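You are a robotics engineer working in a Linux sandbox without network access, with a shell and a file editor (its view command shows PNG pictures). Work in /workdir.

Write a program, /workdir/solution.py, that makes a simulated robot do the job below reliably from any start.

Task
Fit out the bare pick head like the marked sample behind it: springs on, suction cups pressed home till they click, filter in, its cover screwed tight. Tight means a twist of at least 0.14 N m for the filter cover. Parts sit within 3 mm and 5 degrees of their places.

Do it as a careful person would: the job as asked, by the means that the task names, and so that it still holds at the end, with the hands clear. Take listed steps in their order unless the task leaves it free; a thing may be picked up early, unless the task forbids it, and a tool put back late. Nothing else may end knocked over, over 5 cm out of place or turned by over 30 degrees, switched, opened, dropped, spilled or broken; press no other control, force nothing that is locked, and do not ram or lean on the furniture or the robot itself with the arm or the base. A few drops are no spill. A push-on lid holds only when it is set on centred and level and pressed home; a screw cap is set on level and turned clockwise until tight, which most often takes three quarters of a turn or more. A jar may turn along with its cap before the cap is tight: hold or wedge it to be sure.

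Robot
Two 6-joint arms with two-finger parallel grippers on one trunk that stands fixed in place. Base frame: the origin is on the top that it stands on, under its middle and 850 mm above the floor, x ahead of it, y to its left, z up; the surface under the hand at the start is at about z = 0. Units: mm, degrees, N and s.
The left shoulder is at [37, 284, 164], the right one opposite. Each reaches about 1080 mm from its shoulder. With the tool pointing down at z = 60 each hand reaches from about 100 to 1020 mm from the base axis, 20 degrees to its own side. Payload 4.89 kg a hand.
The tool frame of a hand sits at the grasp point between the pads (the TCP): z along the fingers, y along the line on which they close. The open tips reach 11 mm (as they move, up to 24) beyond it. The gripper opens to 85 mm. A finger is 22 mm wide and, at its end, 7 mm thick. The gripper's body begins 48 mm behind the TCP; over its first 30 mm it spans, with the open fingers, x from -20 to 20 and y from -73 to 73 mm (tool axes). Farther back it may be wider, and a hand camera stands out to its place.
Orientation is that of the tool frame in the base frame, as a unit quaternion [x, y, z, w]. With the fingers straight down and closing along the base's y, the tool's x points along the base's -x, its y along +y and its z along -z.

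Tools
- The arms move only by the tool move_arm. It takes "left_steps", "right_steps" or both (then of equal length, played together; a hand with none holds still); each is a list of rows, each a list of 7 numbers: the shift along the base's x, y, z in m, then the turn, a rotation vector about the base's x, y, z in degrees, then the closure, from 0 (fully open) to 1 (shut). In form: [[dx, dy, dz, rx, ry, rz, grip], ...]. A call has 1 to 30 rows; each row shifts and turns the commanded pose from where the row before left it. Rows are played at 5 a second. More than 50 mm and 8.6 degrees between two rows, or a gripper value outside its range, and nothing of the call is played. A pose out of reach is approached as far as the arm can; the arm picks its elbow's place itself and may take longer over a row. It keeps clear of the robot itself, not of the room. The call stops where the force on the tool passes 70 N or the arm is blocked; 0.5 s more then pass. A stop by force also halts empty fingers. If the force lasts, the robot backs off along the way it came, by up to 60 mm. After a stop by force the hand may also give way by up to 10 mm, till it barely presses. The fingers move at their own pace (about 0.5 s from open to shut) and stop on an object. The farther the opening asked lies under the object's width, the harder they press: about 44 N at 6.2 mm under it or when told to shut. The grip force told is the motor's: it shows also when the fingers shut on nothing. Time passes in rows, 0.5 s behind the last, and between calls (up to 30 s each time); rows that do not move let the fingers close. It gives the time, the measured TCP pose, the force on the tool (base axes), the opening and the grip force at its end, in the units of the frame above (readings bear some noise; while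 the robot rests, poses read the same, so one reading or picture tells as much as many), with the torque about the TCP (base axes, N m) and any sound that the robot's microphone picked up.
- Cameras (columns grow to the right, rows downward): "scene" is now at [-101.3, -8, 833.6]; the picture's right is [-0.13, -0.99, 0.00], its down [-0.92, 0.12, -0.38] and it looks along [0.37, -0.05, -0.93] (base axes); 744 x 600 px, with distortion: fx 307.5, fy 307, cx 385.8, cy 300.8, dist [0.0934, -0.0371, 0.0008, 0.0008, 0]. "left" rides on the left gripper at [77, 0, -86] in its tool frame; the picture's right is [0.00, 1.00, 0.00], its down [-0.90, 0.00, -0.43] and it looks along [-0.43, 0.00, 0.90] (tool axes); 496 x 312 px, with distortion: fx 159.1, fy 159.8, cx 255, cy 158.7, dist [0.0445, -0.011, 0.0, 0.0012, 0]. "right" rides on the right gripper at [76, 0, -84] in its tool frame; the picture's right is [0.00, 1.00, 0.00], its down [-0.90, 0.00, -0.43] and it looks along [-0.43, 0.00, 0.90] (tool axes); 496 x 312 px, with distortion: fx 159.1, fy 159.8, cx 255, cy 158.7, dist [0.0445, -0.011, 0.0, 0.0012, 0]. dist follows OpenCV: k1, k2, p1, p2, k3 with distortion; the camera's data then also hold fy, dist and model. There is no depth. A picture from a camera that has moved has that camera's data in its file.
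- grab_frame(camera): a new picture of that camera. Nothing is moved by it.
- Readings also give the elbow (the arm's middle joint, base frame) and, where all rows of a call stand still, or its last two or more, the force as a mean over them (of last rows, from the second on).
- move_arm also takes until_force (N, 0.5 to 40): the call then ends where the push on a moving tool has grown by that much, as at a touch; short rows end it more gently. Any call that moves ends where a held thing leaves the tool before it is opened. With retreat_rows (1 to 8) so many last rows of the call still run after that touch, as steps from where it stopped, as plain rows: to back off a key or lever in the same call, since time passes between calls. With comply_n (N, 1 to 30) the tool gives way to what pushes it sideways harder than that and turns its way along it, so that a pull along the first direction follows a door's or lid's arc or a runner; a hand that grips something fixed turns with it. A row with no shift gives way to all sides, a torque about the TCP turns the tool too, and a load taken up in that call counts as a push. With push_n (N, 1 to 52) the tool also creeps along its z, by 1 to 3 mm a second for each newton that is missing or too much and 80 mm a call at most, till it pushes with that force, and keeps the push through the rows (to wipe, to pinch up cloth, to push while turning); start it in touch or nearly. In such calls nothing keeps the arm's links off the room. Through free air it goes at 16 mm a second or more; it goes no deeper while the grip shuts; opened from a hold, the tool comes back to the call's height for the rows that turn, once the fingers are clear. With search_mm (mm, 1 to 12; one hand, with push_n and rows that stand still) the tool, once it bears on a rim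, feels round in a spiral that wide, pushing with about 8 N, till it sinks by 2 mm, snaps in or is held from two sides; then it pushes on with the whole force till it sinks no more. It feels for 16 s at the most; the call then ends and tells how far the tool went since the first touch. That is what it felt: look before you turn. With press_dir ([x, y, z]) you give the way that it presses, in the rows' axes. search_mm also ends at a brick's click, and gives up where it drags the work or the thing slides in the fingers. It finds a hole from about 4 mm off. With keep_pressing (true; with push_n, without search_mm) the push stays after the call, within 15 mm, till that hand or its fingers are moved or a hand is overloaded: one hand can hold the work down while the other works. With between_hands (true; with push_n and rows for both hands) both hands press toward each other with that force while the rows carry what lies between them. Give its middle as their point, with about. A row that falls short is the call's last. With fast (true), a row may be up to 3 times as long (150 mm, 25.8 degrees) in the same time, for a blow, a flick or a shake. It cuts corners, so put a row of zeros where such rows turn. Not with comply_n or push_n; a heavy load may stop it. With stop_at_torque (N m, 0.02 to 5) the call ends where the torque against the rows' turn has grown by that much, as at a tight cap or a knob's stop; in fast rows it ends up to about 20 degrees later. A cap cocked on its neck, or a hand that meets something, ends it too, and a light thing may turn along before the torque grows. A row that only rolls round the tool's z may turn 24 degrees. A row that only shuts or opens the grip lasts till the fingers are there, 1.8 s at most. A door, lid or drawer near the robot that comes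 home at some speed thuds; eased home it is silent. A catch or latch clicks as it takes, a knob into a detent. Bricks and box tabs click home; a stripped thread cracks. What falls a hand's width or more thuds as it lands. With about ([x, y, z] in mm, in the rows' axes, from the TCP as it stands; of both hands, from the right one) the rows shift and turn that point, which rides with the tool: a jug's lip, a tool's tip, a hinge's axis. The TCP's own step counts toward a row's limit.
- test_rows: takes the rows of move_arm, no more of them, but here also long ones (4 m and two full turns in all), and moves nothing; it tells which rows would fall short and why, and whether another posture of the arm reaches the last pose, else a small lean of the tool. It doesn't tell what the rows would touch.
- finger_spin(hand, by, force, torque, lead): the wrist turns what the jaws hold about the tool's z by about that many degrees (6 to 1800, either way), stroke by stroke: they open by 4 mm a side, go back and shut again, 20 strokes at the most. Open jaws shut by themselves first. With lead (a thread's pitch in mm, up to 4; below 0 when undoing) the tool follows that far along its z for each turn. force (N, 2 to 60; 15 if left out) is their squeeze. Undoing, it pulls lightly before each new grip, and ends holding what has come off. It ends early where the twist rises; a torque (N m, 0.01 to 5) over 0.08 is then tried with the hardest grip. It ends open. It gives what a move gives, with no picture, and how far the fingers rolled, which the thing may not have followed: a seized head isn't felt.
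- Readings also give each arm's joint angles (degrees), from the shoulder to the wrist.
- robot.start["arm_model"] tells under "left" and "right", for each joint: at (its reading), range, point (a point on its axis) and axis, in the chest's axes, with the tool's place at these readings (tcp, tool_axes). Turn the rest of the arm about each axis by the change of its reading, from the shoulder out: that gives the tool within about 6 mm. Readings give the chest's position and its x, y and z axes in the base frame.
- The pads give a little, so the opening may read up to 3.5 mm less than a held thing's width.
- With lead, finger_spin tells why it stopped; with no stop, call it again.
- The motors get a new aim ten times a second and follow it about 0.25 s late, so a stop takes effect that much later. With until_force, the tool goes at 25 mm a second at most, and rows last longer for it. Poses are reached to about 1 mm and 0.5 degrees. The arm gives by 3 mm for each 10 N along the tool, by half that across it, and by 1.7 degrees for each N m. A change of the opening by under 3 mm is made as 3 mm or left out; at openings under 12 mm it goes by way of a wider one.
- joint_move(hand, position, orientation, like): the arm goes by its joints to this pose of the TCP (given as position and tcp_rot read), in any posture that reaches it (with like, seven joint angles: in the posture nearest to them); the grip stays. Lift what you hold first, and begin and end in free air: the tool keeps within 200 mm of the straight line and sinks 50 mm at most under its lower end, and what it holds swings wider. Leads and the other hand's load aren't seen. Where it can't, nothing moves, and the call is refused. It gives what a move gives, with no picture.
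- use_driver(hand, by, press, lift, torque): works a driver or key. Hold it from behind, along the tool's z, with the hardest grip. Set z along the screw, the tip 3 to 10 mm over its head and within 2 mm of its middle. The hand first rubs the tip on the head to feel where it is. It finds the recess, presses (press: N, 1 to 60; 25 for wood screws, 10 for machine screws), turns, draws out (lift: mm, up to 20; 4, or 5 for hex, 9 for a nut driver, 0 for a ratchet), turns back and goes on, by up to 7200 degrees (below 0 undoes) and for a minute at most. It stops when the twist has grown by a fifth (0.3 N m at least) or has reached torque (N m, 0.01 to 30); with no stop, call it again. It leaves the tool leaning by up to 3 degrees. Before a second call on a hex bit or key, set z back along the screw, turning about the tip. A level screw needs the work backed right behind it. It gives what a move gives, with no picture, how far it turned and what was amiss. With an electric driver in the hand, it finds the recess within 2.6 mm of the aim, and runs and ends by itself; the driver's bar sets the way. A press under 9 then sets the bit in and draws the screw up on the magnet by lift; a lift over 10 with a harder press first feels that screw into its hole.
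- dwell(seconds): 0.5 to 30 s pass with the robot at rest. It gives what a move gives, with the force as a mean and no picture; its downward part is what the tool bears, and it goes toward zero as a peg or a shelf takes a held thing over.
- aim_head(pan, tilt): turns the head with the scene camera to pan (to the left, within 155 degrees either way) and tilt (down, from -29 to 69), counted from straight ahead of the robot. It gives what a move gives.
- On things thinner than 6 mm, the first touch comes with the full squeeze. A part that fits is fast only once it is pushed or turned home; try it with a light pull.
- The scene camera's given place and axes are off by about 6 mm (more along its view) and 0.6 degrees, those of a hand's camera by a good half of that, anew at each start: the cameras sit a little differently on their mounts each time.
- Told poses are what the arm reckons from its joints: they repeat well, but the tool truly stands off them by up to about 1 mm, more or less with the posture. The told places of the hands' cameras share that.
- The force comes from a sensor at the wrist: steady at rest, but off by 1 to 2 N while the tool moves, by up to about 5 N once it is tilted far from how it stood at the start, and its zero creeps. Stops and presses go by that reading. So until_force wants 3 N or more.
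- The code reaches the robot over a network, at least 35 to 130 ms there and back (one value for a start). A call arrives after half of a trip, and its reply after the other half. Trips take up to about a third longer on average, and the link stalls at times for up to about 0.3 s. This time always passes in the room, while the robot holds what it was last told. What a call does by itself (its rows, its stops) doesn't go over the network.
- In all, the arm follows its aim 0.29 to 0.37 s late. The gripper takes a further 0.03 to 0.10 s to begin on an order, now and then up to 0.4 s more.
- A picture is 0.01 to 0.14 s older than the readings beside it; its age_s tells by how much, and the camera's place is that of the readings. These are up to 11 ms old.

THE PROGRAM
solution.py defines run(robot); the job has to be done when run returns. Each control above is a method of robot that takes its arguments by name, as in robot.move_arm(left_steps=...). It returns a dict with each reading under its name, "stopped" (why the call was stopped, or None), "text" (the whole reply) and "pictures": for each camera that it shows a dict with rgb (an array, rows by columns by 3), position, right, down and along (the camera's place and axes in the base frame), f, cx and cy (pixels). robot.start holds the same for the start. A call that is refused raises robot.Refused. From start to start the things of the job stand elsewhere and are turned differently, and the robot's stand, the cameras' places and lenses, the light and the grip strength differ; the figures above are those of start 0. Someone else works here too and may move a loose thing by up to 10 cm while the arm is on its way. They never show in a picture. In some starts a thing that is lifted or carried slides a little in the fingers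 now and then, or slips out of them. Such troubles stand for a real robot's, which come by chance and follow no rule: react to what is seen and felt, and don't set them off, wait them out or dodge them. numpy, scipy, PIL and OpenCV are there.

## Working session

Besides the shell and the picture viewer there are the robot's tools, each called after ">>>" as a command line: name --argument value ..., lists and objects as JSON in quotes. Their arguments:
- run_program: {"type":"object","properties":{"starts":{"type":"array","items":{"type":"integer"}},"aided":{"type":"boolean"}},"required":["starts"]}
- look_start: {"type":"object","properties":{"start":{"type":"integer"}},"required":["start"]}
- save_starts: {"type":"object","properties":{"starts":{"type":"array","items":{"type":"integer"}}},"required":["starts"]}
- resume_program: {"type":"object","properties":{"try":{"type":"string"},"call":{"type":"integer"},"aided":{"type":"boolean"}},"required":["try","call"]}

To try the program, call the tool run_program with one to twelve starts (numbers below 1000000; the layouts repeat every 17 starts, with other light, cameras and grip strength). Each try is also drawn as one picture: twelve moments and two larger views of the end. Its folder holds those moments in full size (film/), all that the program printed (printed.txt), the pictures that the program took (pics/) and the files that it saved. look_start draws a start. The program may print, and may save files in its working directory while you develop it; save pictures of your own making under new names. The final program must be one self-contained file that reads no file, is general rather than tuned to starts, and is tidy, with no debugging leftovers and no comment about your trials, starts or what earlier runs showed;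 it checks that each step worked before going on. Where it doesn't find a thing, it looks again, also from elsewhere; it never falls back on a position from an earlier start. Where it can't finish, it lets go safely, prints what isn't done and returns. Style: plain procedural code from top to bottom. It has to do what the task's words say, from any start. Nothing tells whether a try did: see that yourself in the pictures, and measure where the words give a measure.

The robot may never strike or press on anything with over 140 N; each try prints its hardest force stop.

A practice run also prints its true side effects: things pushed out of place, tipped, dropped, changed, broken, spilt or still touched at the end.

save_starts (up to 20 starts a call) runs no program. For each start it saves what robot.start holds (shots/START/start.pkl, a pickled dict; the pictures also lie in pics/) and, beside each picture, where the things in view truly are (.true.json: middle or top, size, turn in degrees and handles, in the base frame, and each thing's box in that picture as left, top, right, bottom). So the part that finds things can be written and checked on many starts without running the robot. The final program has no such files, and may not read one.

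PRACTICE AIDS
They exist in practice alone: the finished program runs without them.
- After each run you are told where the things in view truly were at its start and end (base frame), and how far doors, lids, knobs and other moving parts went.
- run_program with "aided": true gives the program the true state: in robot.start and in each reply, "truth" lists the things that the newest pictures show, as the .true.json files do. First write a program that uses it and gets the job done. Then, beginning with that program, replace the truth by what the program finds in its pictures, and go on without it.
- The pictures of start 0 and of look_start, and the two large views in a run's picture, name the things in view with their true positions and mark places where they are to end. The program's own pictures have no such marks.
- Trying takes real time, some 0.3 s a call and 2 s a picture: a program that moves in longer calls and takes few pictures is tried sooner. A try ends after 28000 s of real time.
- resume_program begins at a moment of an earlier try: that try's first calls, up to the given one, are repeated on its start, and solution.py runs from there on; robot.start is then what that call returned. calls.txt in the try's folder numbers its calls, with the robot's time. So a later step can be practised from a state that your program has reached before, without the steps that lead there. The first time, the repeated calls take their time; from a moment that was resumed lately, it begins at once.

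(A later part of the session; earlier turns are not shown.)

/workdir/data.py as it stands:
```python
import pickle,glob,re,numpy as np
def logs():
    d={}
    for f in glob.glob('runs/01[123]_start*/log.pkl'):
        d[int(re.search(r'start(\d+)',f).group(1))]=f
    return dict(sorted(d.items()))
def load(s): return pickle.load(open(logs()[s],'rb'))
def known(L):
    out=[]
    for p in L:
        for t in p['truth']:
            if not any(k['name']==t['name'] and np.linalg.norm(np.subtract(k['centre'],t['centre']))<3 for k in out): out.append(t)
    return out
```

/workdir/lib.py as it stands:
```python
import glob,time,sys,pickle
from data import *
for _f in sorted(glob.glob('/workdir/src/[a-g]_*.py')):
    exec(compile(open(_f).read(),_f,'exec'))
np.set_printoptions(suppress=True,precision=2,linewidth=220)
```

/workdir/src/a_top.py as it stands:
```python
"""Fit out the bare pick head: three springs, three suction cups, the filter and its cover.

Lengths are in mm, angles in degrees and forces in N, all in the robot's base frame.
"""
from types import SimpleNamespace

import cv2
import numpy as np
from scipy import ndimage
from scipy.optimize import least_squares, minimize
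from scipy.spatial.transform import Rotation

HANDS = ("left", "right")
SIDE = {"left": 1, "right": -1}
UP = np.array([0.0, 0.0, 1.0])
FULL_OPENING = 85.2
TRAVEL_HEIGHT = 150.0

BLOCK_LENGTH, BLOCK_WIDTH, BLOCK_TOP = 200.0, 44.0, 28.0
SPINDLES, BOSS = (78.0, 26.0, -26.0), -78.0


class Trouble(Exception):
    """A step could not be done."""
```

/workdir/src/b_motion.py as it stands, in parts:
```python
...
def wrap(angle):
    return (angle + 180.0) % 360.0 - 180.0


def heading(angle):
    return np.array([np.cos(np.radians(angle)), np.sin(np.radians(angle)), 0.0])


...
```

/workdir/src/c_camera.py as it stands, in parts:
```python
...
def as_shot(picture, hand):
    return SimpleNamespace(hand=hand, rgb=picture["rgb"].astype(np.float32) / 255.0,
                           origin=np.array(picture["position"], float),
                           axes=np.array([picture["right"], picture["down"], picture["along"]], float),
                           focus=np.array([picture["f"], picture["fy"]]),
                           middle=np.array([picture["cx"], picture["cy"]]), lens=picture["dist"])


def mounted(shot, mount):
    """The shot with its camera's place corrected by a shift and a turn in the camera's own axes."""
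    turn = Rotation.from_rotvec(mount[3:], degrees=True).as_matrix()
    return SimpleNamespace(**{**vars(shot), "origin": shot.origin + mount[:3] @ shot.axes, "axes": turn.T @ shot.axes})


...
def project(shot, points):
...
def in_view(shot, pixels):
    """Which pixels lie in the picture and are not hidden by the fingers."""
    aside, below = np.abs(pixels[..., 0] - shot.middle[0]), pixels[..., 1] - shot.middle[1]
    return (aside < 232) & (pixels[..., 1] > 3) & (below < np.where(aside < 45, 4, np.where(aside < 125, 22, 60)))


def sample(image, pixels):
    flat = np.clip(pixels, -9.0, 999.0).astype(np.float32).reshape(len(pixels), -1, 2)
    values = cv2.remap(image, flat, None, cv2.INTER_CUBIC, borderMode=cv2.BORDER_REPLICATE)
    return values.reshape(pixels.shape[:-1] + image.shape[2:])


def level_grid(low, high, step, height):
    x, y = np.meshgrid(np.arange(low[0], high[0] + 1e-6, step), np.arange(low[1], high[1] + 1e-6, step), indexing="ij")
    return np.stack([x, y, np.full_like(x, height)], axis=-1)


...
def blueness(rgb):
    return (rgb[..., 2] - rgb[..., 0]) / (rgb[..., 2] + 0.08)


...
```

View /workdir/view/a.png

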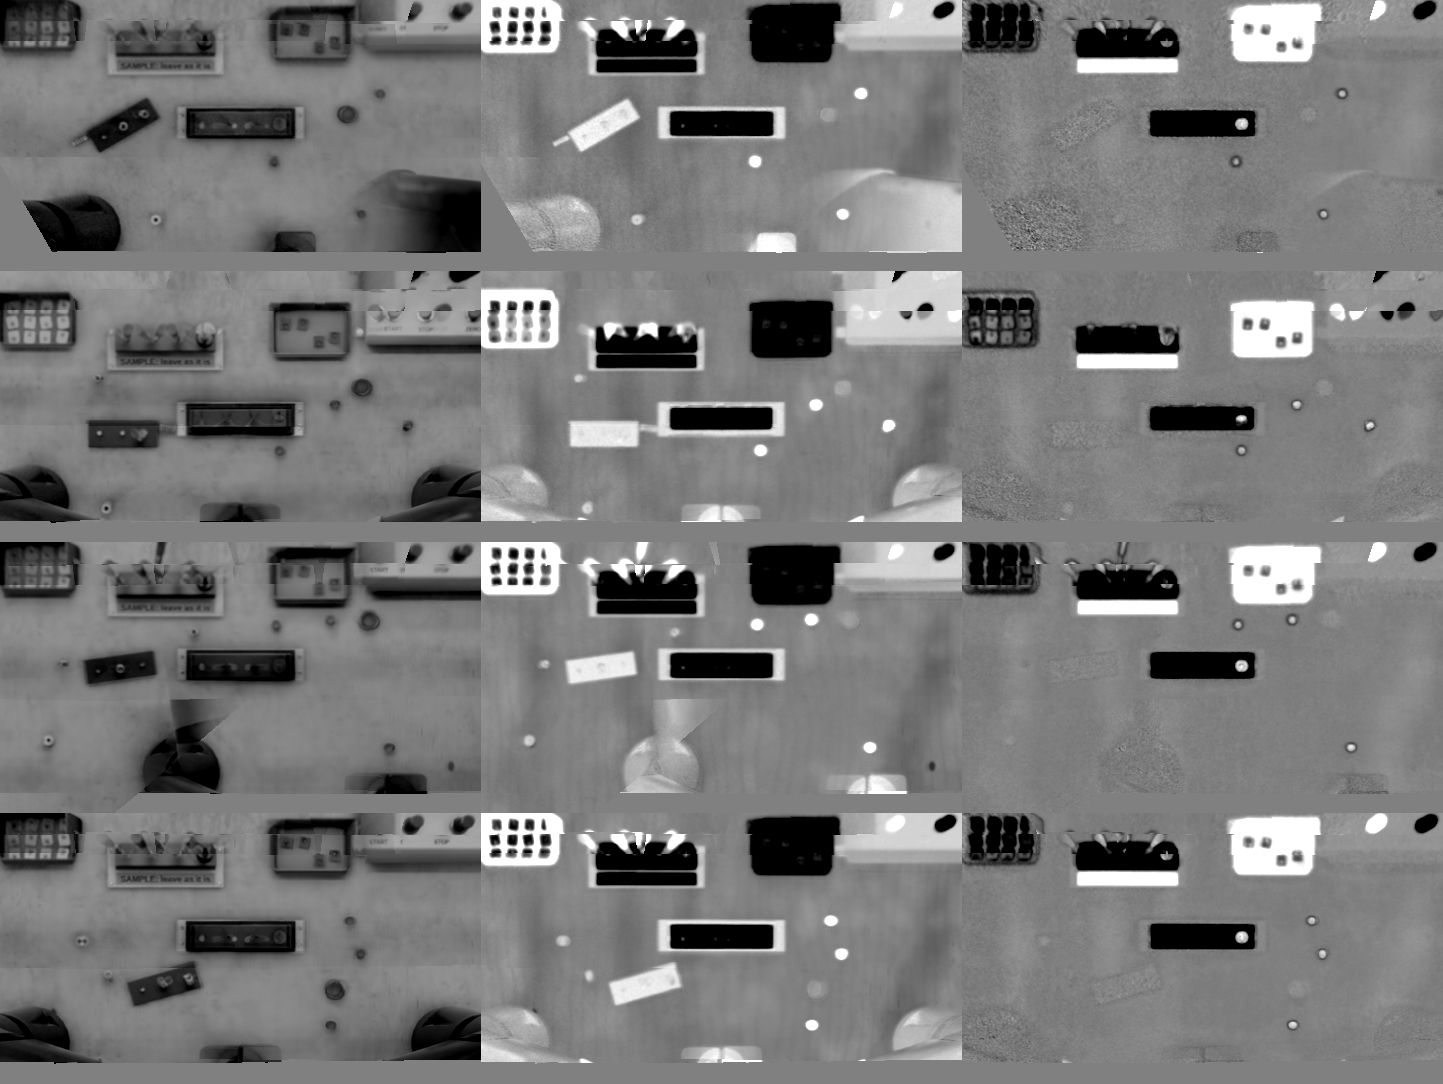

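```bash
cd /workdir && cat > src/d_bench.py <<'E'


# ---------------------------------------------------------------- the bench

def tones(shot):
    """Per pixel: brightness, coolness and greenness as log ratios to the bare plywood round it."""
    logs = np.log(cv2.GaussianBlur(shot.rgb, (0, 0), 0.7) + 0.04)
    tone = np.stack([logs.mean(-1), logs[..., 2] - logs[..., 0], logs @ np.float32([-0.55, 1.0, -0.45])], axis=-1)
    seen = in_view(shot, np.dstack(np.indices(logs.shape[:2])[::-1]))
    wood = seen & (tone[..., 0] > -1.45) & (np.abs(tone[..., 1] + 0.45) < 0.35) & (np.abs(tone[..., 2]) < 0.09)
    usual = np.median(tone[wood], axis=0) if wood.any() else np.float32([-0.6, -0.35, 0.0])
    wood = (seen & (np.abs(tone - usual) < [0.4, 0.1, 0.04]).all(-1)).astype(np.float32)
    nearby = cv2.GaussianBlur((tone - usual) * wood[..., None], (0, 0), 18)
    return tone - usual - nearby / (cv2.GaussianBlur(wood, (0, 0), 18)[..., None] + 0.02)


def strangeness(tone):
    """Over 1 where a pixel is not plywood: cooler or darker than it, or of a strong colour."""
    return np.max([(tone[..., 1] - 0.18 * np.minimum(tone[..., 0], 0.0)) / 0.085, -tone[..., 1] / 0.4,
                   np.abs(tone[..., 2]) / 0.1], axis=0)


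def least_over(shots, images, points, unseen=9.0):
    """The least value that any picture shows at each point; far views count for less."""
    least = np.full(points.shape[:-1], unseen)
    for shot, image in zip(shots, images):
        pixels = project(shot, points)
        far = np.maximum(np.linalg.norm((points - shot.origin)[..., :2], axis=-1) - 190.0, 0.0) / 150.0
        least = np.where(in_view(shot, pixels), np.minimum(least, sample(image, pixels) + far), least)
    return least
E
cat > t_map.py <<'E'
from lib import *
cal=pickle.load(open('cal.pkl','rb'))
rows=[]
for s in map(int,sys.argv[1:]):
    L=load(s); head=cal[s,'left'][0]
    S=[mounted(as_shot(p,p['hand']),cal[s,p['hand']][1]) for p in L if p['tag']=='survey']
    grid=level_grid([-20,head[1]-480],[500,head[1]+480],2,9.)
    M=least_over(S,[strangeness(tones(sh)) for sh in S],grid)
    im=cv2.cvtColor(np.clip(M*80,0,255).astype(np.uint8),cv2.COLOR_GRAY2BGR)
    im[M>1,0]=0
    vals=[]
    for t in known(L):
        if 'head' in t['name'] or 'board' in t['name'] or t['centre'][2]>20: continue
        i,j=np.round((np.array(t['centre'][:2])-grid[0,0,:2])/2).astype(int)
        w=M[i-7:i+8,j-7:j+8]
        vals.append((t['name'][-5:],round(float(w.max()),1),int((w>1).sum())*4))
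    print(s,[v for v in vals if 'cup' not in v[0]])
    rows.append(im[::-1,::-1])
while len(rows)%3: rows.append(rows[0]*0)
cv2.imwrite('view/a.png',np.vstack([np.hstack(rows[i:i+3]) for i in range(0,len(rows),3)]))
E
python3 t_map.py 0 1 2 3 4 5 6 7 8 9 10 11 12 13 14 15 16
```

```text
0 [('ridge', 2.3, 308), ('cover', 2.5, 780)]
1 [('ridge', 2.8, 428), ('cover', 1.9, 788), ('pring', 3.3, 204)]
2 [('pring', 3.0, 208), ('ridge', 1.9, 288), ('cover', 2.6, 832)]
3 [('pring', 3.3, 208), ('ridge', 2.2, 316), ('cover', 1.9, 772)]
4 [('ridge', 1.9, 264), ('cover', 2.1, 828)]
5 [('pring', 2.7, 208), ('ridge', 2.2, 300), ('cover', 2.1, 764)]
6 [('ridge', 2.6, 228), ('cover', 2.4, 832)]
7 [('pring', 2.8, 168), ('pring', 3.5, 336), ('ridge', 2.1, 328), ('cover', 1.9, 668)]
8 [('pring', 3.2, 264), ('ridge', 2.3, 376), ('cover', 2.5, 824)]
9 [('ridge', 2.0, 256), ('cover', 2.1, 772)]
10 [('pring', 2.9, 264), ('ridge', 2.3, 336), ('cover', 2.2, 808)]
11 [('pring', 3.6, 440), ('ridge', 3.1, 436), ('cover', 2.2, 820)]
12 [('pring', 3.3, 188), ('pring', 3.0, 192), ('ridge', 2.8, 324), ('cover', 2.3, 764)]
13 [('ridge', 1.9, 284), ('cover', 1.8, 748)]
14 [('pring', 3.0, 196), ('ridge', 2.4, 292), ('cover', 2.4, 848)]
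15 [('ridge', 2.4, 344), ('cover', 2.6, 820)]
16 [('pring', 3.2, 228), ('pring', 3.2, 500), ('ridge', 2.6, 372), ('cover', 2.8, 852)]
```

View /workdir/view/a.png

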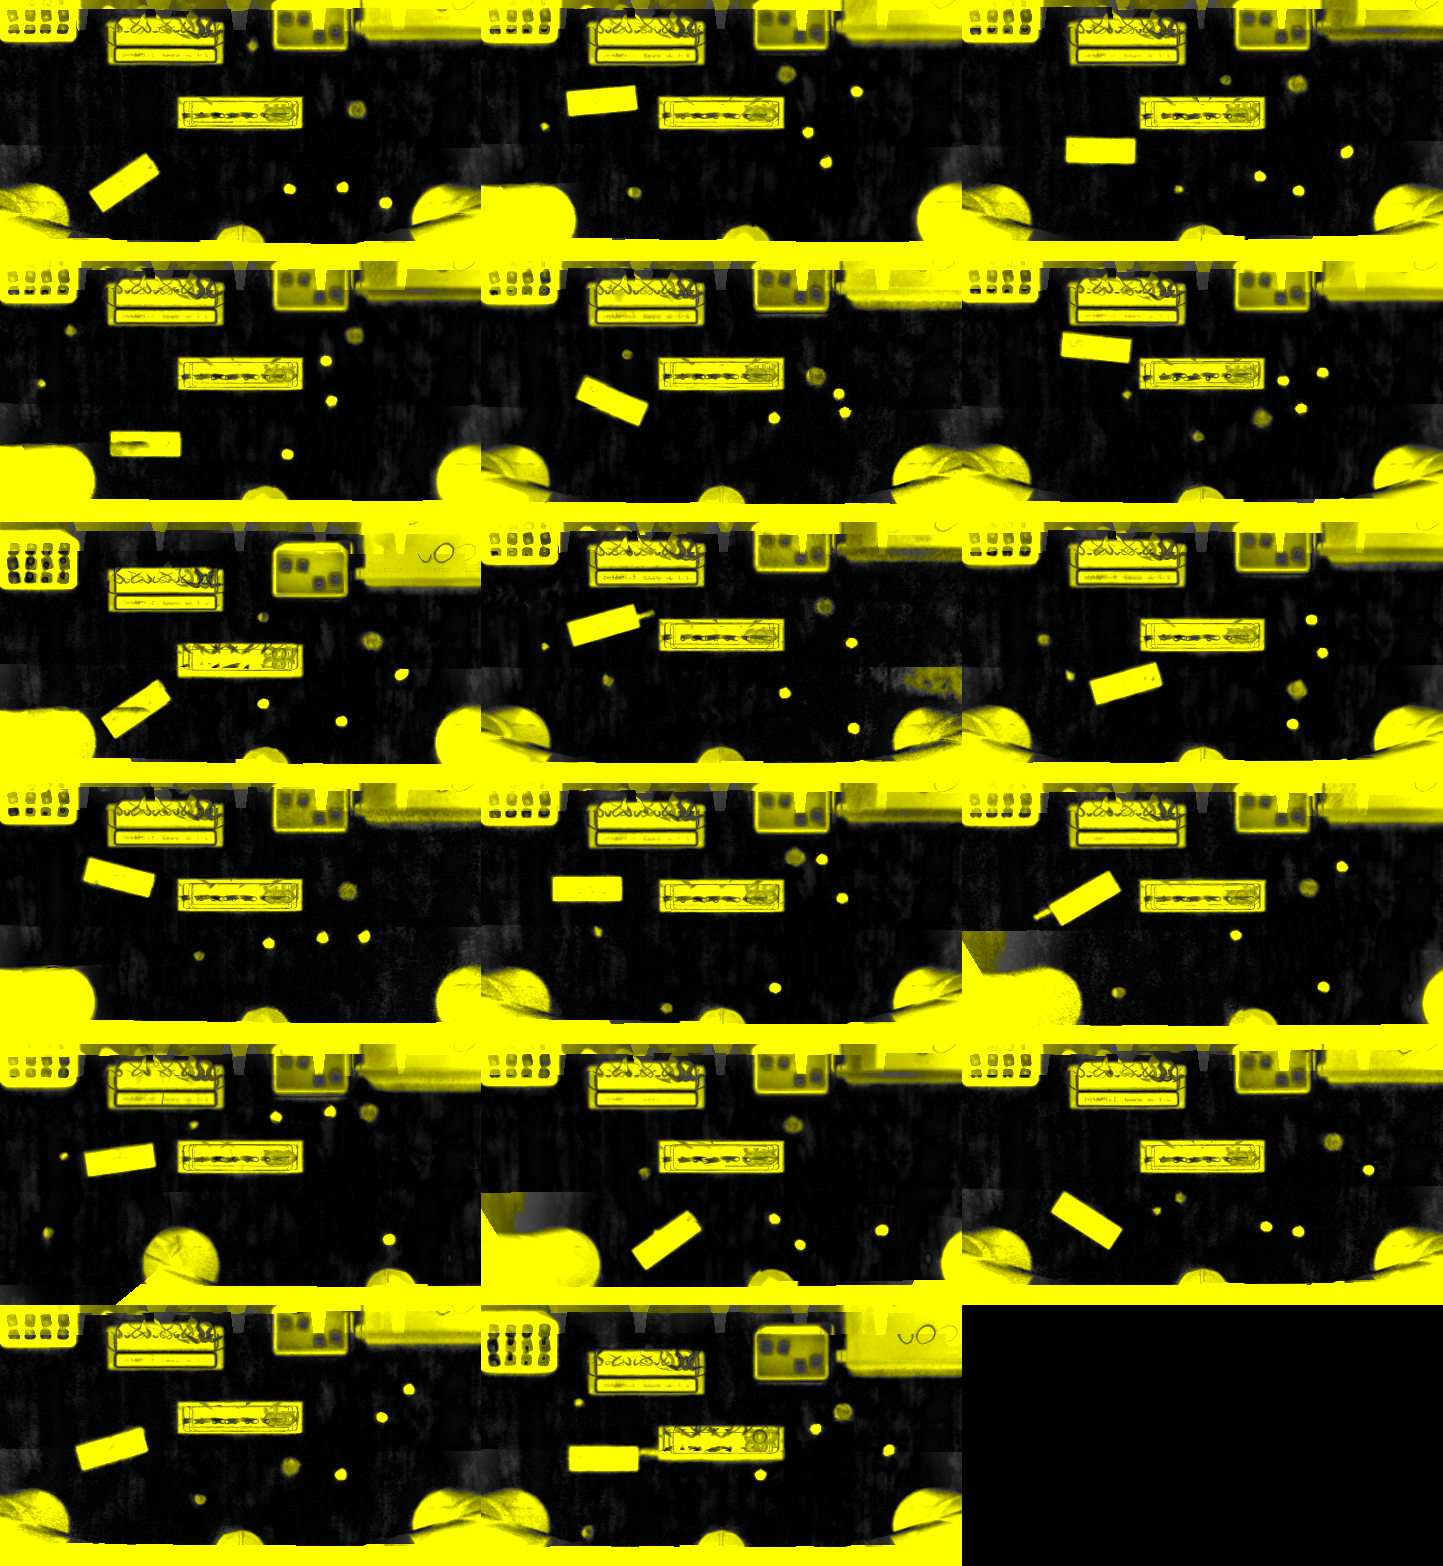

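```bash
cd /workdir && cat >> src/d_bench.py <<'E'


def within(points, middle, angle, length, width):
    offset = points[..., :2] - middle[:2]
    return (np.abs(offset @ heading(angle)[:2]) < length / 2) & (np.abs(offset @ heading(angle + 90.0)[:2]) < width / 2)


def disc(radius):
    return cv2.getStructuringElement(cv2.MORPH_ELLIPSE, (2 * int(radius) + 1,) * 2)


def opened(mask, radius):
    return cv2.morphologyEx(mask.astype(np.uint8), cv2.MORPH_OPEN, disc(radius)) > 0


def find_board(grid, dark):
    """The black peg board as (middle, heading, length, width), or None."""
    labels, count = ndimage.label(opened(ndimage.binary_fill_holes(dark), 3))
    for label in np.flatnonzero(np.bincount(labels.ravel())[1:] > 1000) + 1:
        middle, sides, angle = cv2.minAreaRect(grid[labels == label][:, :2].astype(np.float32))
        if abs(max(sides) - BOARD_LENGTH) < 12.0 and abs(min(sides) - BOARD_WIDTH) < 9.0 and dark[labels == label].mean() > 0.6:
            return np.array(middle), angle + 90.0 * (sides[1] > sides[0]), BOARD_LENGTH, BOARD_WIDTH
    return None


def on_board(bench, points, margin=0.0):
    if bench.board is None:
        return np.zeros(points.shape[:-1], bool)
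    return within(points, *bench.board[:2], BOARD_LENGTH + 2 * margin, BOARD_WIDTH + 2 * margin)


def under_head(head, points, margin=0.0):
    return within(points, head, head[3], PLATE_LENGTH + 2 * margin, PLATE_WIDTH + 2 * margin)


def standing_out(shot, tone, bench):
    """Over 1 where a pixel shows neither plywood nor the bare peg board."""
    value = strangeness(tone)
    if bench.board is not None:
        (middle, angle), ways = bench.board[:2], np.array([[1, 1], [1, -1], [-1, -1], [-1, 1]])
        corners = ways * [BOARD_LENGTH / 2 + 2.5, BOARD_WIDTH / 2 + 2.5] @ [heading(angle), heading(angle + 90.0)]
        rim = np.concatenate([np.linspace(a, b, 12) for a, b in zip(corners, np.roll(corners, 1, axis=0))])
        pixels = project(shot, np.vstack([rim + [*middle, z] for z in (0.0, BOARD_TOP)]))
        mask = cv2.fillConvexPoly(np.zeros(value.shape, np.uint8), cv2.convexHull(np.int32(pixels + 0.5)), 1) > 0
        if mask.any():
            black = np.percentile(tone[..., 0][mask], 35)
            steel = np.minimum((tone[..., 0] - black) / 0.25, (tone[..., 1] - 0.25 * np.minimum(tone[..., 0], 0.0)) / 0.2)
            value = np.where(mask, np.maximum(steel, blueness(shot.rgb) / 0.3), value)
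    return value


def map_bench(shots, head):
    """The peg board, the height of everything round the head, and the spots where small things are."""
    grid = level_grid(head[:2] - [400.0, 640.0], head[:2] + [360.0, 640.0], CELL, BOARD_TOP)
    all_tones = [tones(shot) for shot in shots]
    dark = least_over(shots, [np.minimum(-tone[..., 0] / 0.55, strangeness(tone)) for tone in all_tones], grid) > 1.0
    bench = SimpleNamespace(grid=grid, board=find_board(grid, dark & ~under_head(head, grid, 3.0)), spots=[])
    images = [standing_out(shot, tone, bench) for shot, tone in zip(shots, all_tones)]
    taken = least_over(shots, images, grid) > 1.0
    solid = ndimage.binary_fill_holes(taken) if False else taken
    closed = [cv2.morphologyEx(image.astype(np.float32), cv2.MORPH_CLOSE, disc(2)) for image in images]
    bench.heights = BOARD_TOP * on_board(bench, grid)
    left = least_over(shots, closed, grid) > 1.0
    for level in (16.0, 24.0, 32.0, 42.0, 55.0, 70.0, 85.0, 105.0, 135.0):
        bench.heights[left] = level
        left[left] = least_over(shots, closed, grid[left] * [1, 1, 0] + level * UP) > 1.0
    large = cv2.dilate(opened((bench.heights > BOARD_TOP), 44.0 / 2 / CELL).astype(np.uint8), disc(1)) > 0
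    labels, count = ndimage.label(opened(taken & ~large & ~under_head(head, grid, 2.0), 2))
    for label in range(1, count + 1):
        patch = labels == label
        bench.spots.append(SimpleNamespace(place=grid[patch].mean(0), area=patch.sum() * CELL ** 2, top=bench.heights[patch].max()))
    return bench
E
python3 - <<'E'
s=open('/workdir/src/a_top.py').read()
s=s.replace("SPINDLES, BOSS","""PLATE_LENGTH, PLATE_WIDTH = 250.0, 62.0
BOARD_LENGTH, BOARD_WIDTH, BOARD_TOP = 140.0, 50.0, 8.0
CELL = 2.0
SPINDLES, BOSS""")
open('/workdir/src/a_top.py','w').write(s)
E
cat > t_map.py <<'E'
from lib import *
cal=pickle.load(open('cal.pkl','rb'))
rows=[]
for s in map(int,sys.argv[1:]):
    L=load(s); head=cal[s,'left'][0]
    S=[mounted(as_shot(p,p['hand']),cal[s,p['hand']][1]) for p in L if p['tag']=='survey']
    t0=time.time(); b=map_bench(S,head); t0=time.time()-t0
    im=cv2.applyColorMap(np.clip(b.heights*1.85,0,255).astype(np.uint8),cv2.COLORMAP_TURBO)
    errs=[]; used=set()
    for t in known(L):
        if 'board' in t['name'] and b.board: print('   board',t.get('size'),b.board[0]-t['centre'][:2],end='')
        if 'head' in t['name'] or 'board' in t['name']: continue
        d=[np.linalg.norm(sp.place[:2]-t['centre'][:2]) for sp in b.spots]; k=int(np.argmin(d)); used.add(k)
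        errs.append((t['name'][-3:],round(float(d[k]),1),int(b.spots[k].area),int(b.spots[k].top)))
    for k,sp in enumerate(b.spots):
        i,j=np.round((sp.place[:2]-b.grid[0,0,:2])/2).astype(int); cv2.circle(im,(int(j),int(i)),12,(255,255,255) if k in used else (255,0,255),1)
    print(s,round(t0,1),b.board is not None,' '.join('%s:%.0f/%d/%d'%e for e in errs),'| false',' '.join('%d/%d'%(sp.area,sp.top) for k,sp in enumerate(b.spots) if k not in used))
    rows.append(im[50:-50][::-1,::-1][:,70:-70])
while len(rows)%3: rows.append(rows[0]*0)
cv2.imwrite('view/a.png',np.vstack([np.hstack(rows[i:i+3]) for i in range(0,len(rows),3)])[:1130])
E
python3 t_map.py 0 1 2 3 4 5 6 7 8 9 10 11 12 13 14 15 16
```

```text
Traceback (most recent call last):
  File "/workdir/t_map.py", line 7, in <module>
    t0=time.time(); b=map_bench(S,head); t0=time.time()-t0
                      ~~~~~~~~~^^^^^^^^
  File "/workdir/src/d_bench.py", line 96, in map_bench
    left[left] = least_over(shots, closed, grid[left] * [1, 1, 0] + level * UP) > 1.0
                 ~~~~~~~~~~^^^^^^^^^^^^^^^^^^^^^^^^^^^^^^^^^^^^^^^^^^^^^^^^^^^^
  File "/workdir/src/d_bench.py", line 29, in least_over
    least = np.where(in_view(shot, pixels), np.minimum(least, sample(image, pixels) + far), least)
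                                                              ~~~~~~^^^^^^^^^^^^^^^
  File "/workdir/src/c_camera.py", line 42, in sample
    values = cv2.remap(image, flat, None, cv2.INTER_CUBIC, borderMode=cv2.BORDER_REPLICATE)
cv2.error: OpenCV(4.12.0) /io/opencv/modules/imgproc/src/imgwarp.cpp:1713: error: (-215:Assertion failed) dst.cols < SHRT_MAX && dst.rows < SHRT_MAX && src.cols < SHRT_MAX && src.rows < SHRT_MAX in function 'remap'
```

View /workdir/view/a.png

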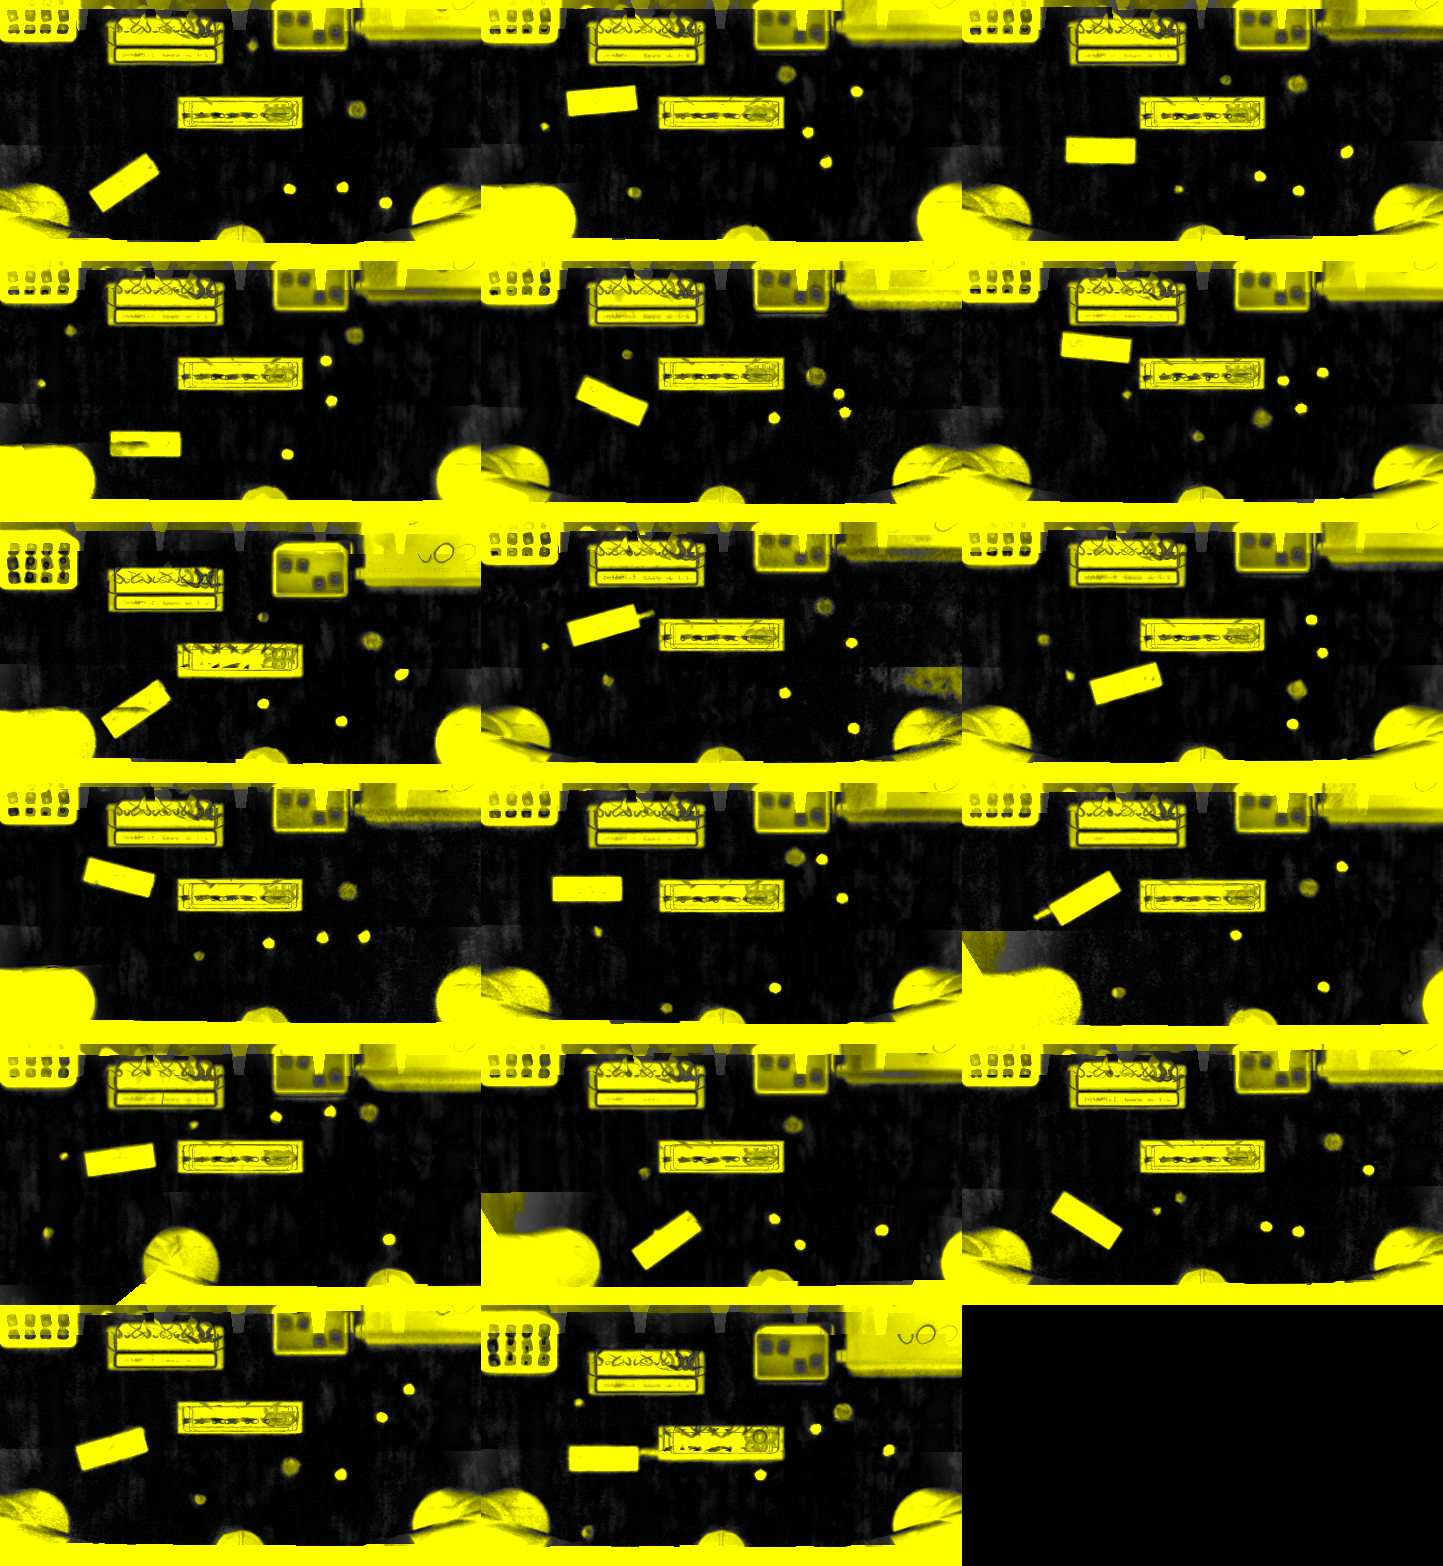

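```bash
cd /workdir && python3 - <<'E'
s=open('src/c_camera.py').read()
old=s[s.index("def sample("):s.index("def level_grid")]
s=s.replace(old,'''def sample(image, pixels):
    count = pixels.size // 2
    table = np.resize(np.clip(pixels, -9.0, 999.0).astype(np.float32), (count // 256 + 1, 256, 2))
    values = cv2.remap(np.float32(image), table, None, cv2.INTER_CUBIC, borderMode=cv2.BORDER_REPLICATE)
    return values.reshape(-1, *image.shape[2:])[:count].reshape(pixels.shape[:-1] + image.shape[2:])


''')
open('src/c_camera.py','w').write(s)
E
python3 t_map.py 0 1 2 3 4 5 6 7 8 9 10 11 12 13 14 15 16
```

```text
   board [140.0, 50.0, 18.0] [-0.    1.17]0 5.3 True ing:99/68/42 ing:62/120/55 ing:0/120/55 dge:1/280/55 cup:1/424/42 cup:1/436/42 cup:2/556/55 ver:2/876/70 | false 204/135 1968/135 2196/135 360/55 300/55
   board [140.0, 50.0, 18.0] [-0.71  0.48]1 5.3 True ing:126/188/42 ing:168/188/42 dge:4/452/55 cup:1/452/42 cup:1/452/42 cup:1/428/42 ver:1/816/55 ing:1/188/42 | false 1900/135 864/135 784/135 200/42 268/42 232/32
   board [140.0, 50.0, 18.0] [-2.21 -0.15]2 4.9 True ing:176/160/55 ing:147/184/42 ing:2/184/42 dge:1/252/42 cup:1/412/42 cup:0/416/42 cup:3/552/55 ver:3/972/55 | false 1880/135 1476/135 872/135 912/135 468/42 384/55 424/135 248/135 68/135 256/32
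3 5.3 False ing:1/204/55 ing:191/204/55 ing:240/444/42 dge:0/300/55 cup:1/444/42 cup:1/432/42 cup:0/436/42 ver:0/776/55 | false 1848/135 3584/135 764/55
4 5.5 False ing:103/228/42 ing:98/228/42 ing:112/228/42 dge:0/228/42 cup:1/432/42 cup:2/440/42 cup:2/436/55 ver:1/1028/55 | false 176/55 88/42 1980/135 1576/135 548/135
5 5.1 False ing:138/1432/135 ing:107/176/42 ing:1/176/42 dge:2/280/42 cup:2/396/42 cup:2/424/42 cup:2/388/42 ver:2/808/70 | false 68/42 208/70 1920/135 1428/135 660/70 68/135
6 5.8 False ing:295/400/42 ing:224/400/42 ing:210/400/42 dge:7/88/42 cup:2/400/42 cup:2/404/42 cup:2/516/55 ver:2/1040/70 | false 128/135 1908/135 8428/135 416/70 188/70 332/55 2448/85 220/32
   board [140.0, 50.0, 18.0] [-0.24 -0.72]7 5.4 True ing:1/144/42 ing:88/272/32 ing:1/272/32 dge:1/296/55 cup:1/420/42 cup:1/400/42 cup:2/456/55 ver:3/540/55 | false 120/42 164/55 196/42 200/32 132/135 68/135 104/135 2924/135 300/32 88/24 1812/135 828/135 68/42 120/42 260/42 392/55 148/135 380/135 264/135 128/135 128/32
8 5.2 False ing:2/248/55 ing:113/248/55 ing:164/248/55 dge:1/360/42 cup:1/424/42 cup:1/424/42 cup:2/368/42 ver:1/996/70 | false 88/42 88/42 1760/135 3628/135 184/135
9 5.1 False ing:141/1016/135 ing:159/1016/135 ing:184/236/42 dge:2/236/42 cup:1/424/42 cup:2/480/55 cup:1/464/42 ver:3/864/70 | false 1968/135 1856/135 384/55 372/55
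   board [140.0, 50.0, 18.0] [-0.56 -0.75]10 4.4 True ing:1/252/55 ing:90/252/55 ing:89/252/55 dge:0/320/42 cup:0/412/42 cup:1/416/42 cup:0/420/42 ver:1/956/70 | false 68/42 88/42 1860/135 2896/135 104/55 456/70 68/135 340/135
11 4.7 False ing:1/472/32 ing:91/472/32 ing:136/472/32 dge:4/456/55 cup:1/392/42 cup:1/428/42 cup:0/452/70 ver:2/896/70 | false 1836/135 2356/135 284/42 376/135 68/135
12 5.1 False ing:1/176/55 ing:2/196/42 dge:1/312/70 cup:0/412/42 cup:2/440/42 cup:2/520/42 ver:3/880/55 ing:112/176/55 | false 1724/135 88/135 292/135 260/32 68/55
   board [140.0, 50.0, 18.0] [-0.56 -0.32]13 5.6 True ing:162/244/42 ing:128/244/42 ing:137/244/42 dge:2/244/42 cup:0/396/42 cup:1/368/42 cup:1/528/55 ver:1/768/55 | false 68/135 1908/135 1568/135 536/135 636/135 68/55 148/135 456/70 500/135 68/135 68/55
   board [140.0, 50.0, 18.0] [-1.12 -1.65]14 5.3 True ing:142/152/55 ing:143/156/42 ing:1/156/42 dge:1/284/42 cup:2/420/42 cup:1/436/42 cup:1/372/42 ver:2/976/70 | false 104/42 1924/135 2044/135 396/55 280/135
   board [140.0, 50.0, 18.0] [-2.17  0.55]15 5.4 True ing:8/108/55 ing:51/108/55 ing:118/108/55 dge:2/332/42 cup:1/472/42 cup:1/412/42 cup:1/428/42 ver:2/920/70 | false 88/42 176/55 1912/135 2568/135
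   board [140.0, 50.0, 18.0] [-2.91 -1.27]16 5.4 True ing:2/200/42 ing:58/524/55 ing:3/524/55 dge:7/240/55 cup:1/424/42 cup:0/464/42 cup:1/456/55 ver:0/1000/70 | false 104/42 128/55 68/135 1960/135 3032/135 300/55 188/70 324/42 2488/85
```

View /workdir/view/a.png

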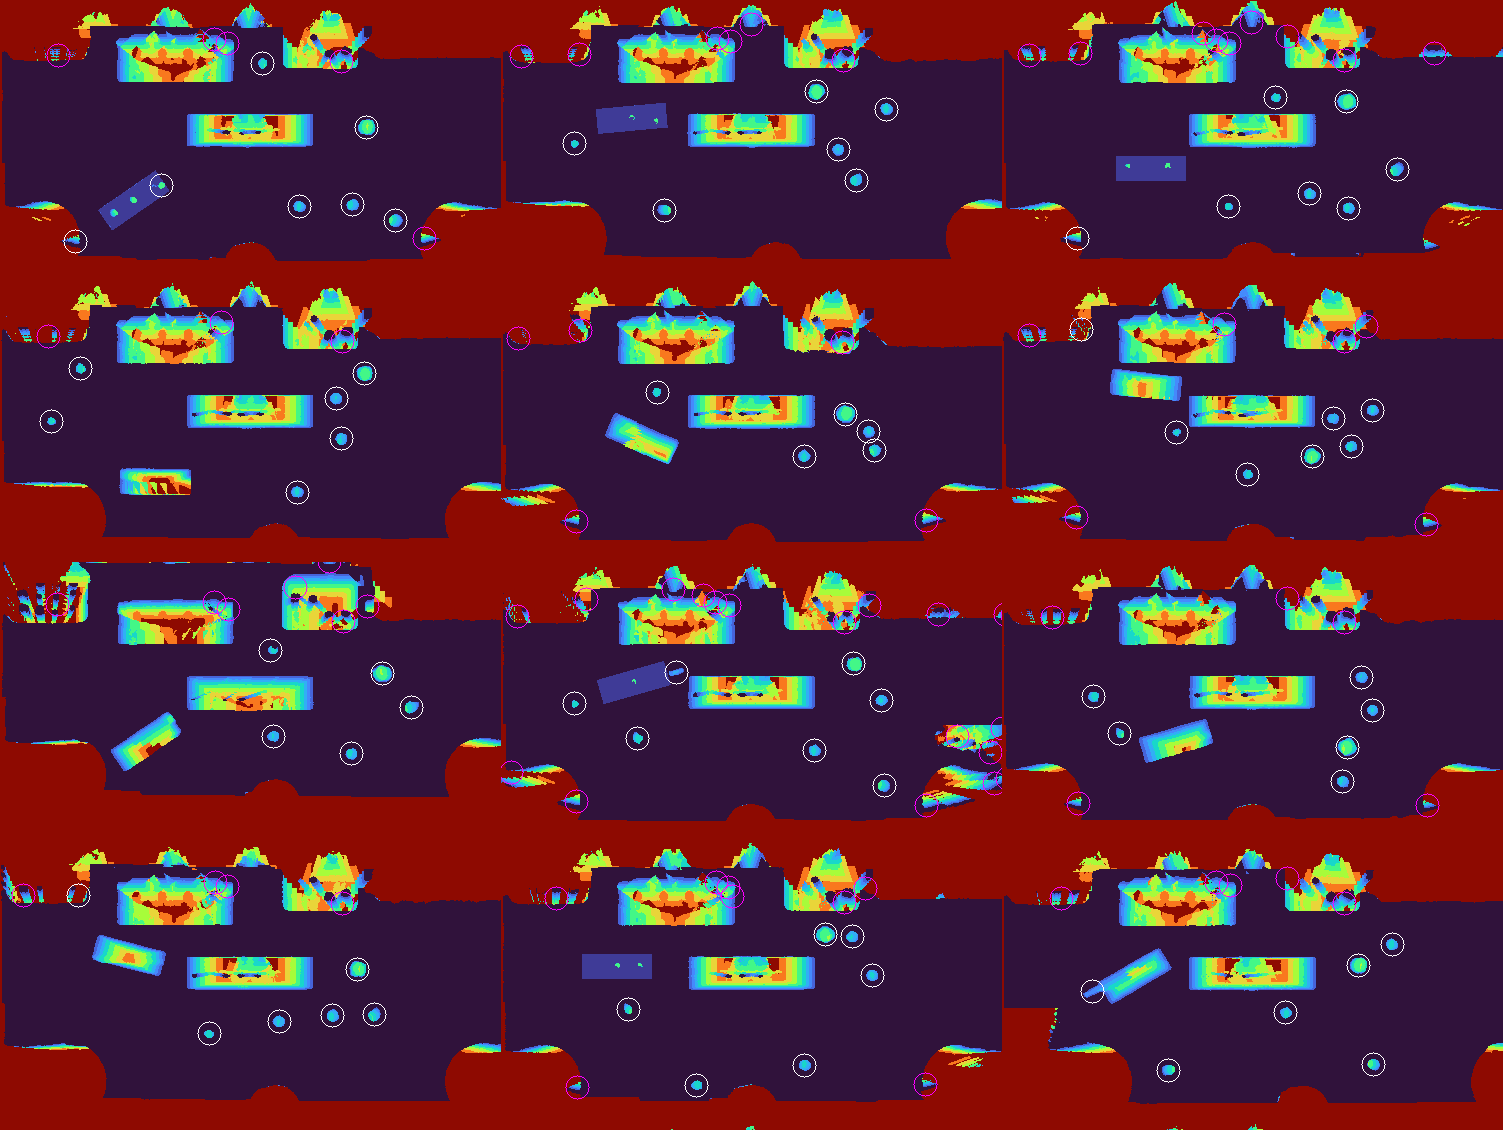

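```bash
cd /workdir && python3 - <<'E'
s=open('src/d_bench.py').read()
s=s[:s.index("def within(")]
s+='''def within(points, middle, angle, length, width):
    offset = points[..., :2] - middle[:2]
    return (np.abs(offset @ heading(angle)[:2]) < length / 2) & (np.abs(offset @ heading(angle + 90.0)[:2]) < width / 2)


def distance(points, place):
    return np.linalg.norm((points - place)[..., :2], axis=-1)


def morph(image, operation, radius):
    disc = cv2.getStructuringElement(cv2.MORPH_ELLIPSE, (2 * int(radius) + 1,) * 2)
    return cv2.morphologyEx(np.float32(image), operation, disc)


def best_rectangle(image, grid, length, width, band, allowed):
    """Middle, heading and contrast of the rectangle that stands out most from the band round it."""
    step = grid[1, 0, 0] - grid[0, 0, 0]
    half = np.ceil((np.hypot(length, width) / 2 + 1.5 * band) / step) * step
    near, best = level_grid([-half, -half], [half, half], step, 0.0), (None, 0.0, -np.inf)
    for angle in np.arange(0.0, 180.0, 2.0):
        outside = np.maximum(np.abs(near @ heading(angle)) - length / 2, np.abs(near @ heading(angle + 90.0)) - width / 2)
        inner = np.clip(0.5 - outside / step, 0.0, 1.0)
        outer = np.clip(0.5 - (outside - band) / step, 0.0, 1.0) - inner
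        score = cv2.filter2D(np.float32(image), -1, np.float32(inner / inner.sum() - outer / outer.sum()))[allowed]
        if score.max() > best[2]:
            best = (grid[allowed][score.argmax()], angle, float(score.max()))
    return best


def on_board(job, points, margin=0.0):
    if job.board is None:
        return np.zeros(points.shape[:-1], bool)
    return within(points, *job.board, BOARD_LENGTH + 2 * margin, BOARD_WIDTH + 2 * margin)


def under_head(job, points, margin=0.0):
    return within(points, job.head, job.head[3], PLATE_LENGTH + 2 * margin, PLATE_WIDTH + 2 * margin)


def standing_out(job, shot):
    """Per pixel: over 1 where it shows neither plywood nor the bare peg board."""
    tone = tones(shot)
    value = strangeness(tone)
    if job.board is None:
        return value
    middle, angle = job.board
    corners = np.array([[1, 1], [1, -1], [-1, -1], [-1, 1]]) * [BOARD_LENGTH / 2 + 3, BOARD_WIDTH / 2 + 3]
    rim = middle + np.linspace(corners, np.roll(corners, 1, axis=0), 9).reshape(-1, 2) @ [heading(angle), heading(angle + 90.0)]
    pixels = np.int32(project(shot, np.vstack([rim, rim - BOARD_TOP * UP])) + 0.5)
    board = cv2.fillConvexPoly(np.zeros(value.shape, np.uint8), cv2.convexHull(pixels), 1) > 0
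    if not board.any():
        return value
    lighter = (tone[..., 0] - np.percentile(tone[..., 0][board], 25)) / 0.2
    steel = np.minimum(lighter, (tone[..., 1] + 0.1 * np.minimum(tone[..., 0], 0.0)) / 0.09)
    return np.where(board, morph(np.maximum(steel, blueness(shot.rgb) / 0.35), cv2.MORPH_CLOSE, 3), value)


def taken_cells(job, shots, grid):
    """Which cells of a level grid hold something, and how blue they are."""
    points = grid * [1, 1, 0] + np.where(on_board(job, grid), 24.0, 8.0)[..., None] * UP
    return (least_over(shots, [standing_out(job, shot) for shot in shots], points) > 1.0,
            least_over(shots, [blueness(shot.rgb) for shot in shots], points))


def spots_in(job, grid, taken, blue):
    """The small things among the taken cells."""
    loose = taken & ~under_head(job, grid, 2.0)
    labels, count = ndimage.label(morph(loose, cv2.MORPH_OPEN, 2) + morph(loose & on_board(job, grid, 3.0), cv2.MORPH_OPEN, 1))
    return [SimpleNamespace(place=grid[patch].mean(0) * [1, 1, 0], cells=grid[patch], blue=blue[patch].max() > 0.35, kind=None)
            for patch in (labels == label for label in range(1, count + 1)) if 8 < patch.sum() < 600]


def map_bench(job, shots):
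    """Note the peg board, the large things and the spots where small things are."""
    job.grid = grid = level_grid(job.head[:2] - [400.0, 640.0], job.head[:2] + [360.0, 640.0], CELL, BOARD_TOP)
    dark = least_over(shots, [-tones(shot)[..., 0] / 0.7 for shot in shots], grid)
    seen = morph(dark < 8.0, cv2.MORPH_ERODE, 8) > 0
    middle, angle, contrast = best_rectangle(np.clip(dark, 0.0, 1.0), grid, BOARD_LENGTH, BOARD_WIDTH, 8.0,
                                             seen & ~under_head(job, grid, 15.0))
    job.board = (middle, angle) if contrast > 0.45 else None
    job.dbg = contrast
    taken, blue = taken_cells(job, shots, grid)
    large = morph(morph(taken & ~under_head(job, grid, 2.0), cv2.MORPH_CLOSE, 3), cv2.MORPH_OPEN, 22.0 / CELL)
    job.large = (morph(large, cv2.MORPH_DILATE, 4) * morph(taken, cv2.MORPH_CLOSE, 3)) > 0
    job.spots = spots_in(job, grid, taken & ~job.large, blue)
'''
open('src/d_bench.py','w').write(s)
E
cat > t_map.py <<'E'
from lib import *
cal=pickle.load(open('cal.pkl','rb'))
rows=[]; maps={}
for s in map(int,sys.argv[1:]):
    L=load(s); b=SimpleNamespace(head=cal[s,'left'][0],board=None)
    S=[mounted(as_shot(p,p['hand']),cal[s,p['hand']][1]) for p in L if p['tag']=='survey']
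    t0=time.time(); map_bench(b,S); t0=time.time()-t0
    im=np.zeros(b.grid.shape,np.uint8); im[b.large]=(0,0,160); im[on_board(b,b.grid)]=(120,60,0); im[under_head(b,b.grid)]=(0,120,0)
    errs=[]; used=set(); be=None
    for t in known(L):
        if 'board' in t['name'] and b.board: be=(b.board[0][:2]-t['centre'][:2]).round(), round(wrap(2*(b.board[1]-t['yaw']))/2)
        if 'head' in t['name'] or 'board' in t['name']: continue
        d=[np.linalg.norm(sp.place[:2]-t['centre'][:2]) for sp in b.spots]; k=int(np.argmin(d)); used.add(k)
        errs.append((t['name'][-3:],round(float(d[k]),1),len(b.spots[k].cells)*4,'B'*int(b.spots[k].blue)))
    for k,sp in enumerate(b.spots):
        ij=np.round((sp.cells[:,:2]-b.grid[0,0,:2])/2).astype(int); im[ij[:,0],ij[:,1]]=(255,255,255) if k in used else (255,0,255)
    print(s,round(t0,1),round(b.dbg,2),be,' '.join('%s:%.0f/%d%s'%e for e in errs),'| false',' '.join('%d'%(len(sp.cells)*4) for k,sp in enumerate(b.spots) if k not in used))
    rows.append(im[50:-50][::-1,::-1][:,70:-70]); maps[s]=b
pickle.dump(maps,open('maps.pkl','wb'))
while len(rows)%3: rows.append(rows[0]*0)
cv2.imwrite('view/a.png',np.vstack([np.hstack(rows[i:i+3]) for i in range(0,len(rows),3)])[:850])
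E
python3 t_map.py 0 1 2 3 4 5 6 7 8 9 10 11 12 13 14 15 16
```

```text
0 5.4 0.65 (array([ 0., -0.]), -1) ing:2/204 ing:2/212 ing:3/256 dge:1/280 cup:1/424B cup:1/436B cup:2/556B ver:2/876 | false 1660
1 4.2 0.62 (array([-1.,  1.]), 1) ing:1/196 ing:1/252 dge:4/452 cup:1/452B cup:1/452B cup:1/428B ver:1/816 ing:1/188 | false 1576
2 4.6 0.57 (array([-2., -0.]), 1) ing:2/232 ing:2/300 ing:2/184 dge:1/252 cup:1/412B cup:0/416B cup:3/552B ver:3/972 | false 1600
3 4.8 0.54 (array([0., 2.]), 1) ing:1/204 ing:1/208 ing:2/272 dge:0/300 cup:1/444B cup:1/432B cup:0/436B ver:0/776 | false 1568
4 4.8 0.48 (array([ 206., -681.]), 24) ing:103/228 ing:98/228 ing:112/228 dge:0/228 cup:1/432B cup:2/440B cup:2/436B ver:1/1028 | false 1676
5 4.2 0.56 (array([ 0., -0.]), 0) ing:3/200 ing:1/184 ing:1/176 dge:2/280 cup:2/396B cup:2/424B cup:2/388B ver:2/808 | false 1632
6 4.6 0.61 (array([-1., -1.]), 0) ing:79/304 ing:1/304 ing:1/204 dge:7/88 cup:2/400B cup:2/404B cup:2/516B ver:2/1040 | false 1548 840 700
7 4.8 0.7 (array([-0., -0.]), 0) ing:1/144 ing:1/200 ing:1/268 dge:1/296 cup:1/420B cup:1/400B cup:2/456B ver:3/540 | false 88 308 88
8 4.6 0.6 (array([-2.,  1.]), 0) ing:2/248 ing:1/204 ing:3/248 dge:1/360 cup:1/424B cup:1/424B cup:2/368B ver:1/996 | false 1440
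9 5.3 0.59 (array([1., 0.]), 0) ing:4/196 ing:1/192 ing:2/192 dge:2/236 cup:1/424B cup:2/480B cup:1/464B ver:3/864 | false 1668
10 4.5 0.6 (array([-2., -1.]), 0) ing:1/252 ing:0/200 ing:2/220 dge:0/320 cup:0/412B cup:1/416B cup:0/420B ver:1/956 | false 1600
11 4.3 0.57 (array([ 0., -0.]), 0) ing:1/448 ing:1/220 ing:2/264 dge:4/456 cup:1/392B cup:1/428B cup:0/452 ver:2/896 | false 1484
12 4.2 0.57 (array([ 158., -569.]), -8) ing:1/176 ing:2/196 dge:1/312 cup:0/412B cup:2/440B cup:2/520B ver:3/880 ing:112/176 | false 1528 68
13 4.7 0.69 (array([-2.,  0.]), 0) ing:2/276 ing:3/264 ing:2/148 dge:2/244 cup:0/396B cup:1/368B cup:1/528 ver:1/768 | false 1580
14 4.1 0.66 (array([-1., -0.]), 1) ing:2/252 ing:1/216 ing:1/156 dge:1/284 cup:2/420B cup:1/436B cup:1/372B ver:2/976 | false 1644
15 4.3 0.51 (array([-3.,  0.]), -2) ing:4/364 ing:1/228 ing:3/108 dge:2/332 cup:1/472B cup:1/412B cup:1/428B ver:2/920 | false 1616
16 3.9 0.55 (array([-2.,  1.]), 0) ing:2/200 ing:1/244 ing:3/512 dge:7/240 cup:1/424B cup:0/464B cup:1/456B ver:0/1000 | false 1660 236 2116
```

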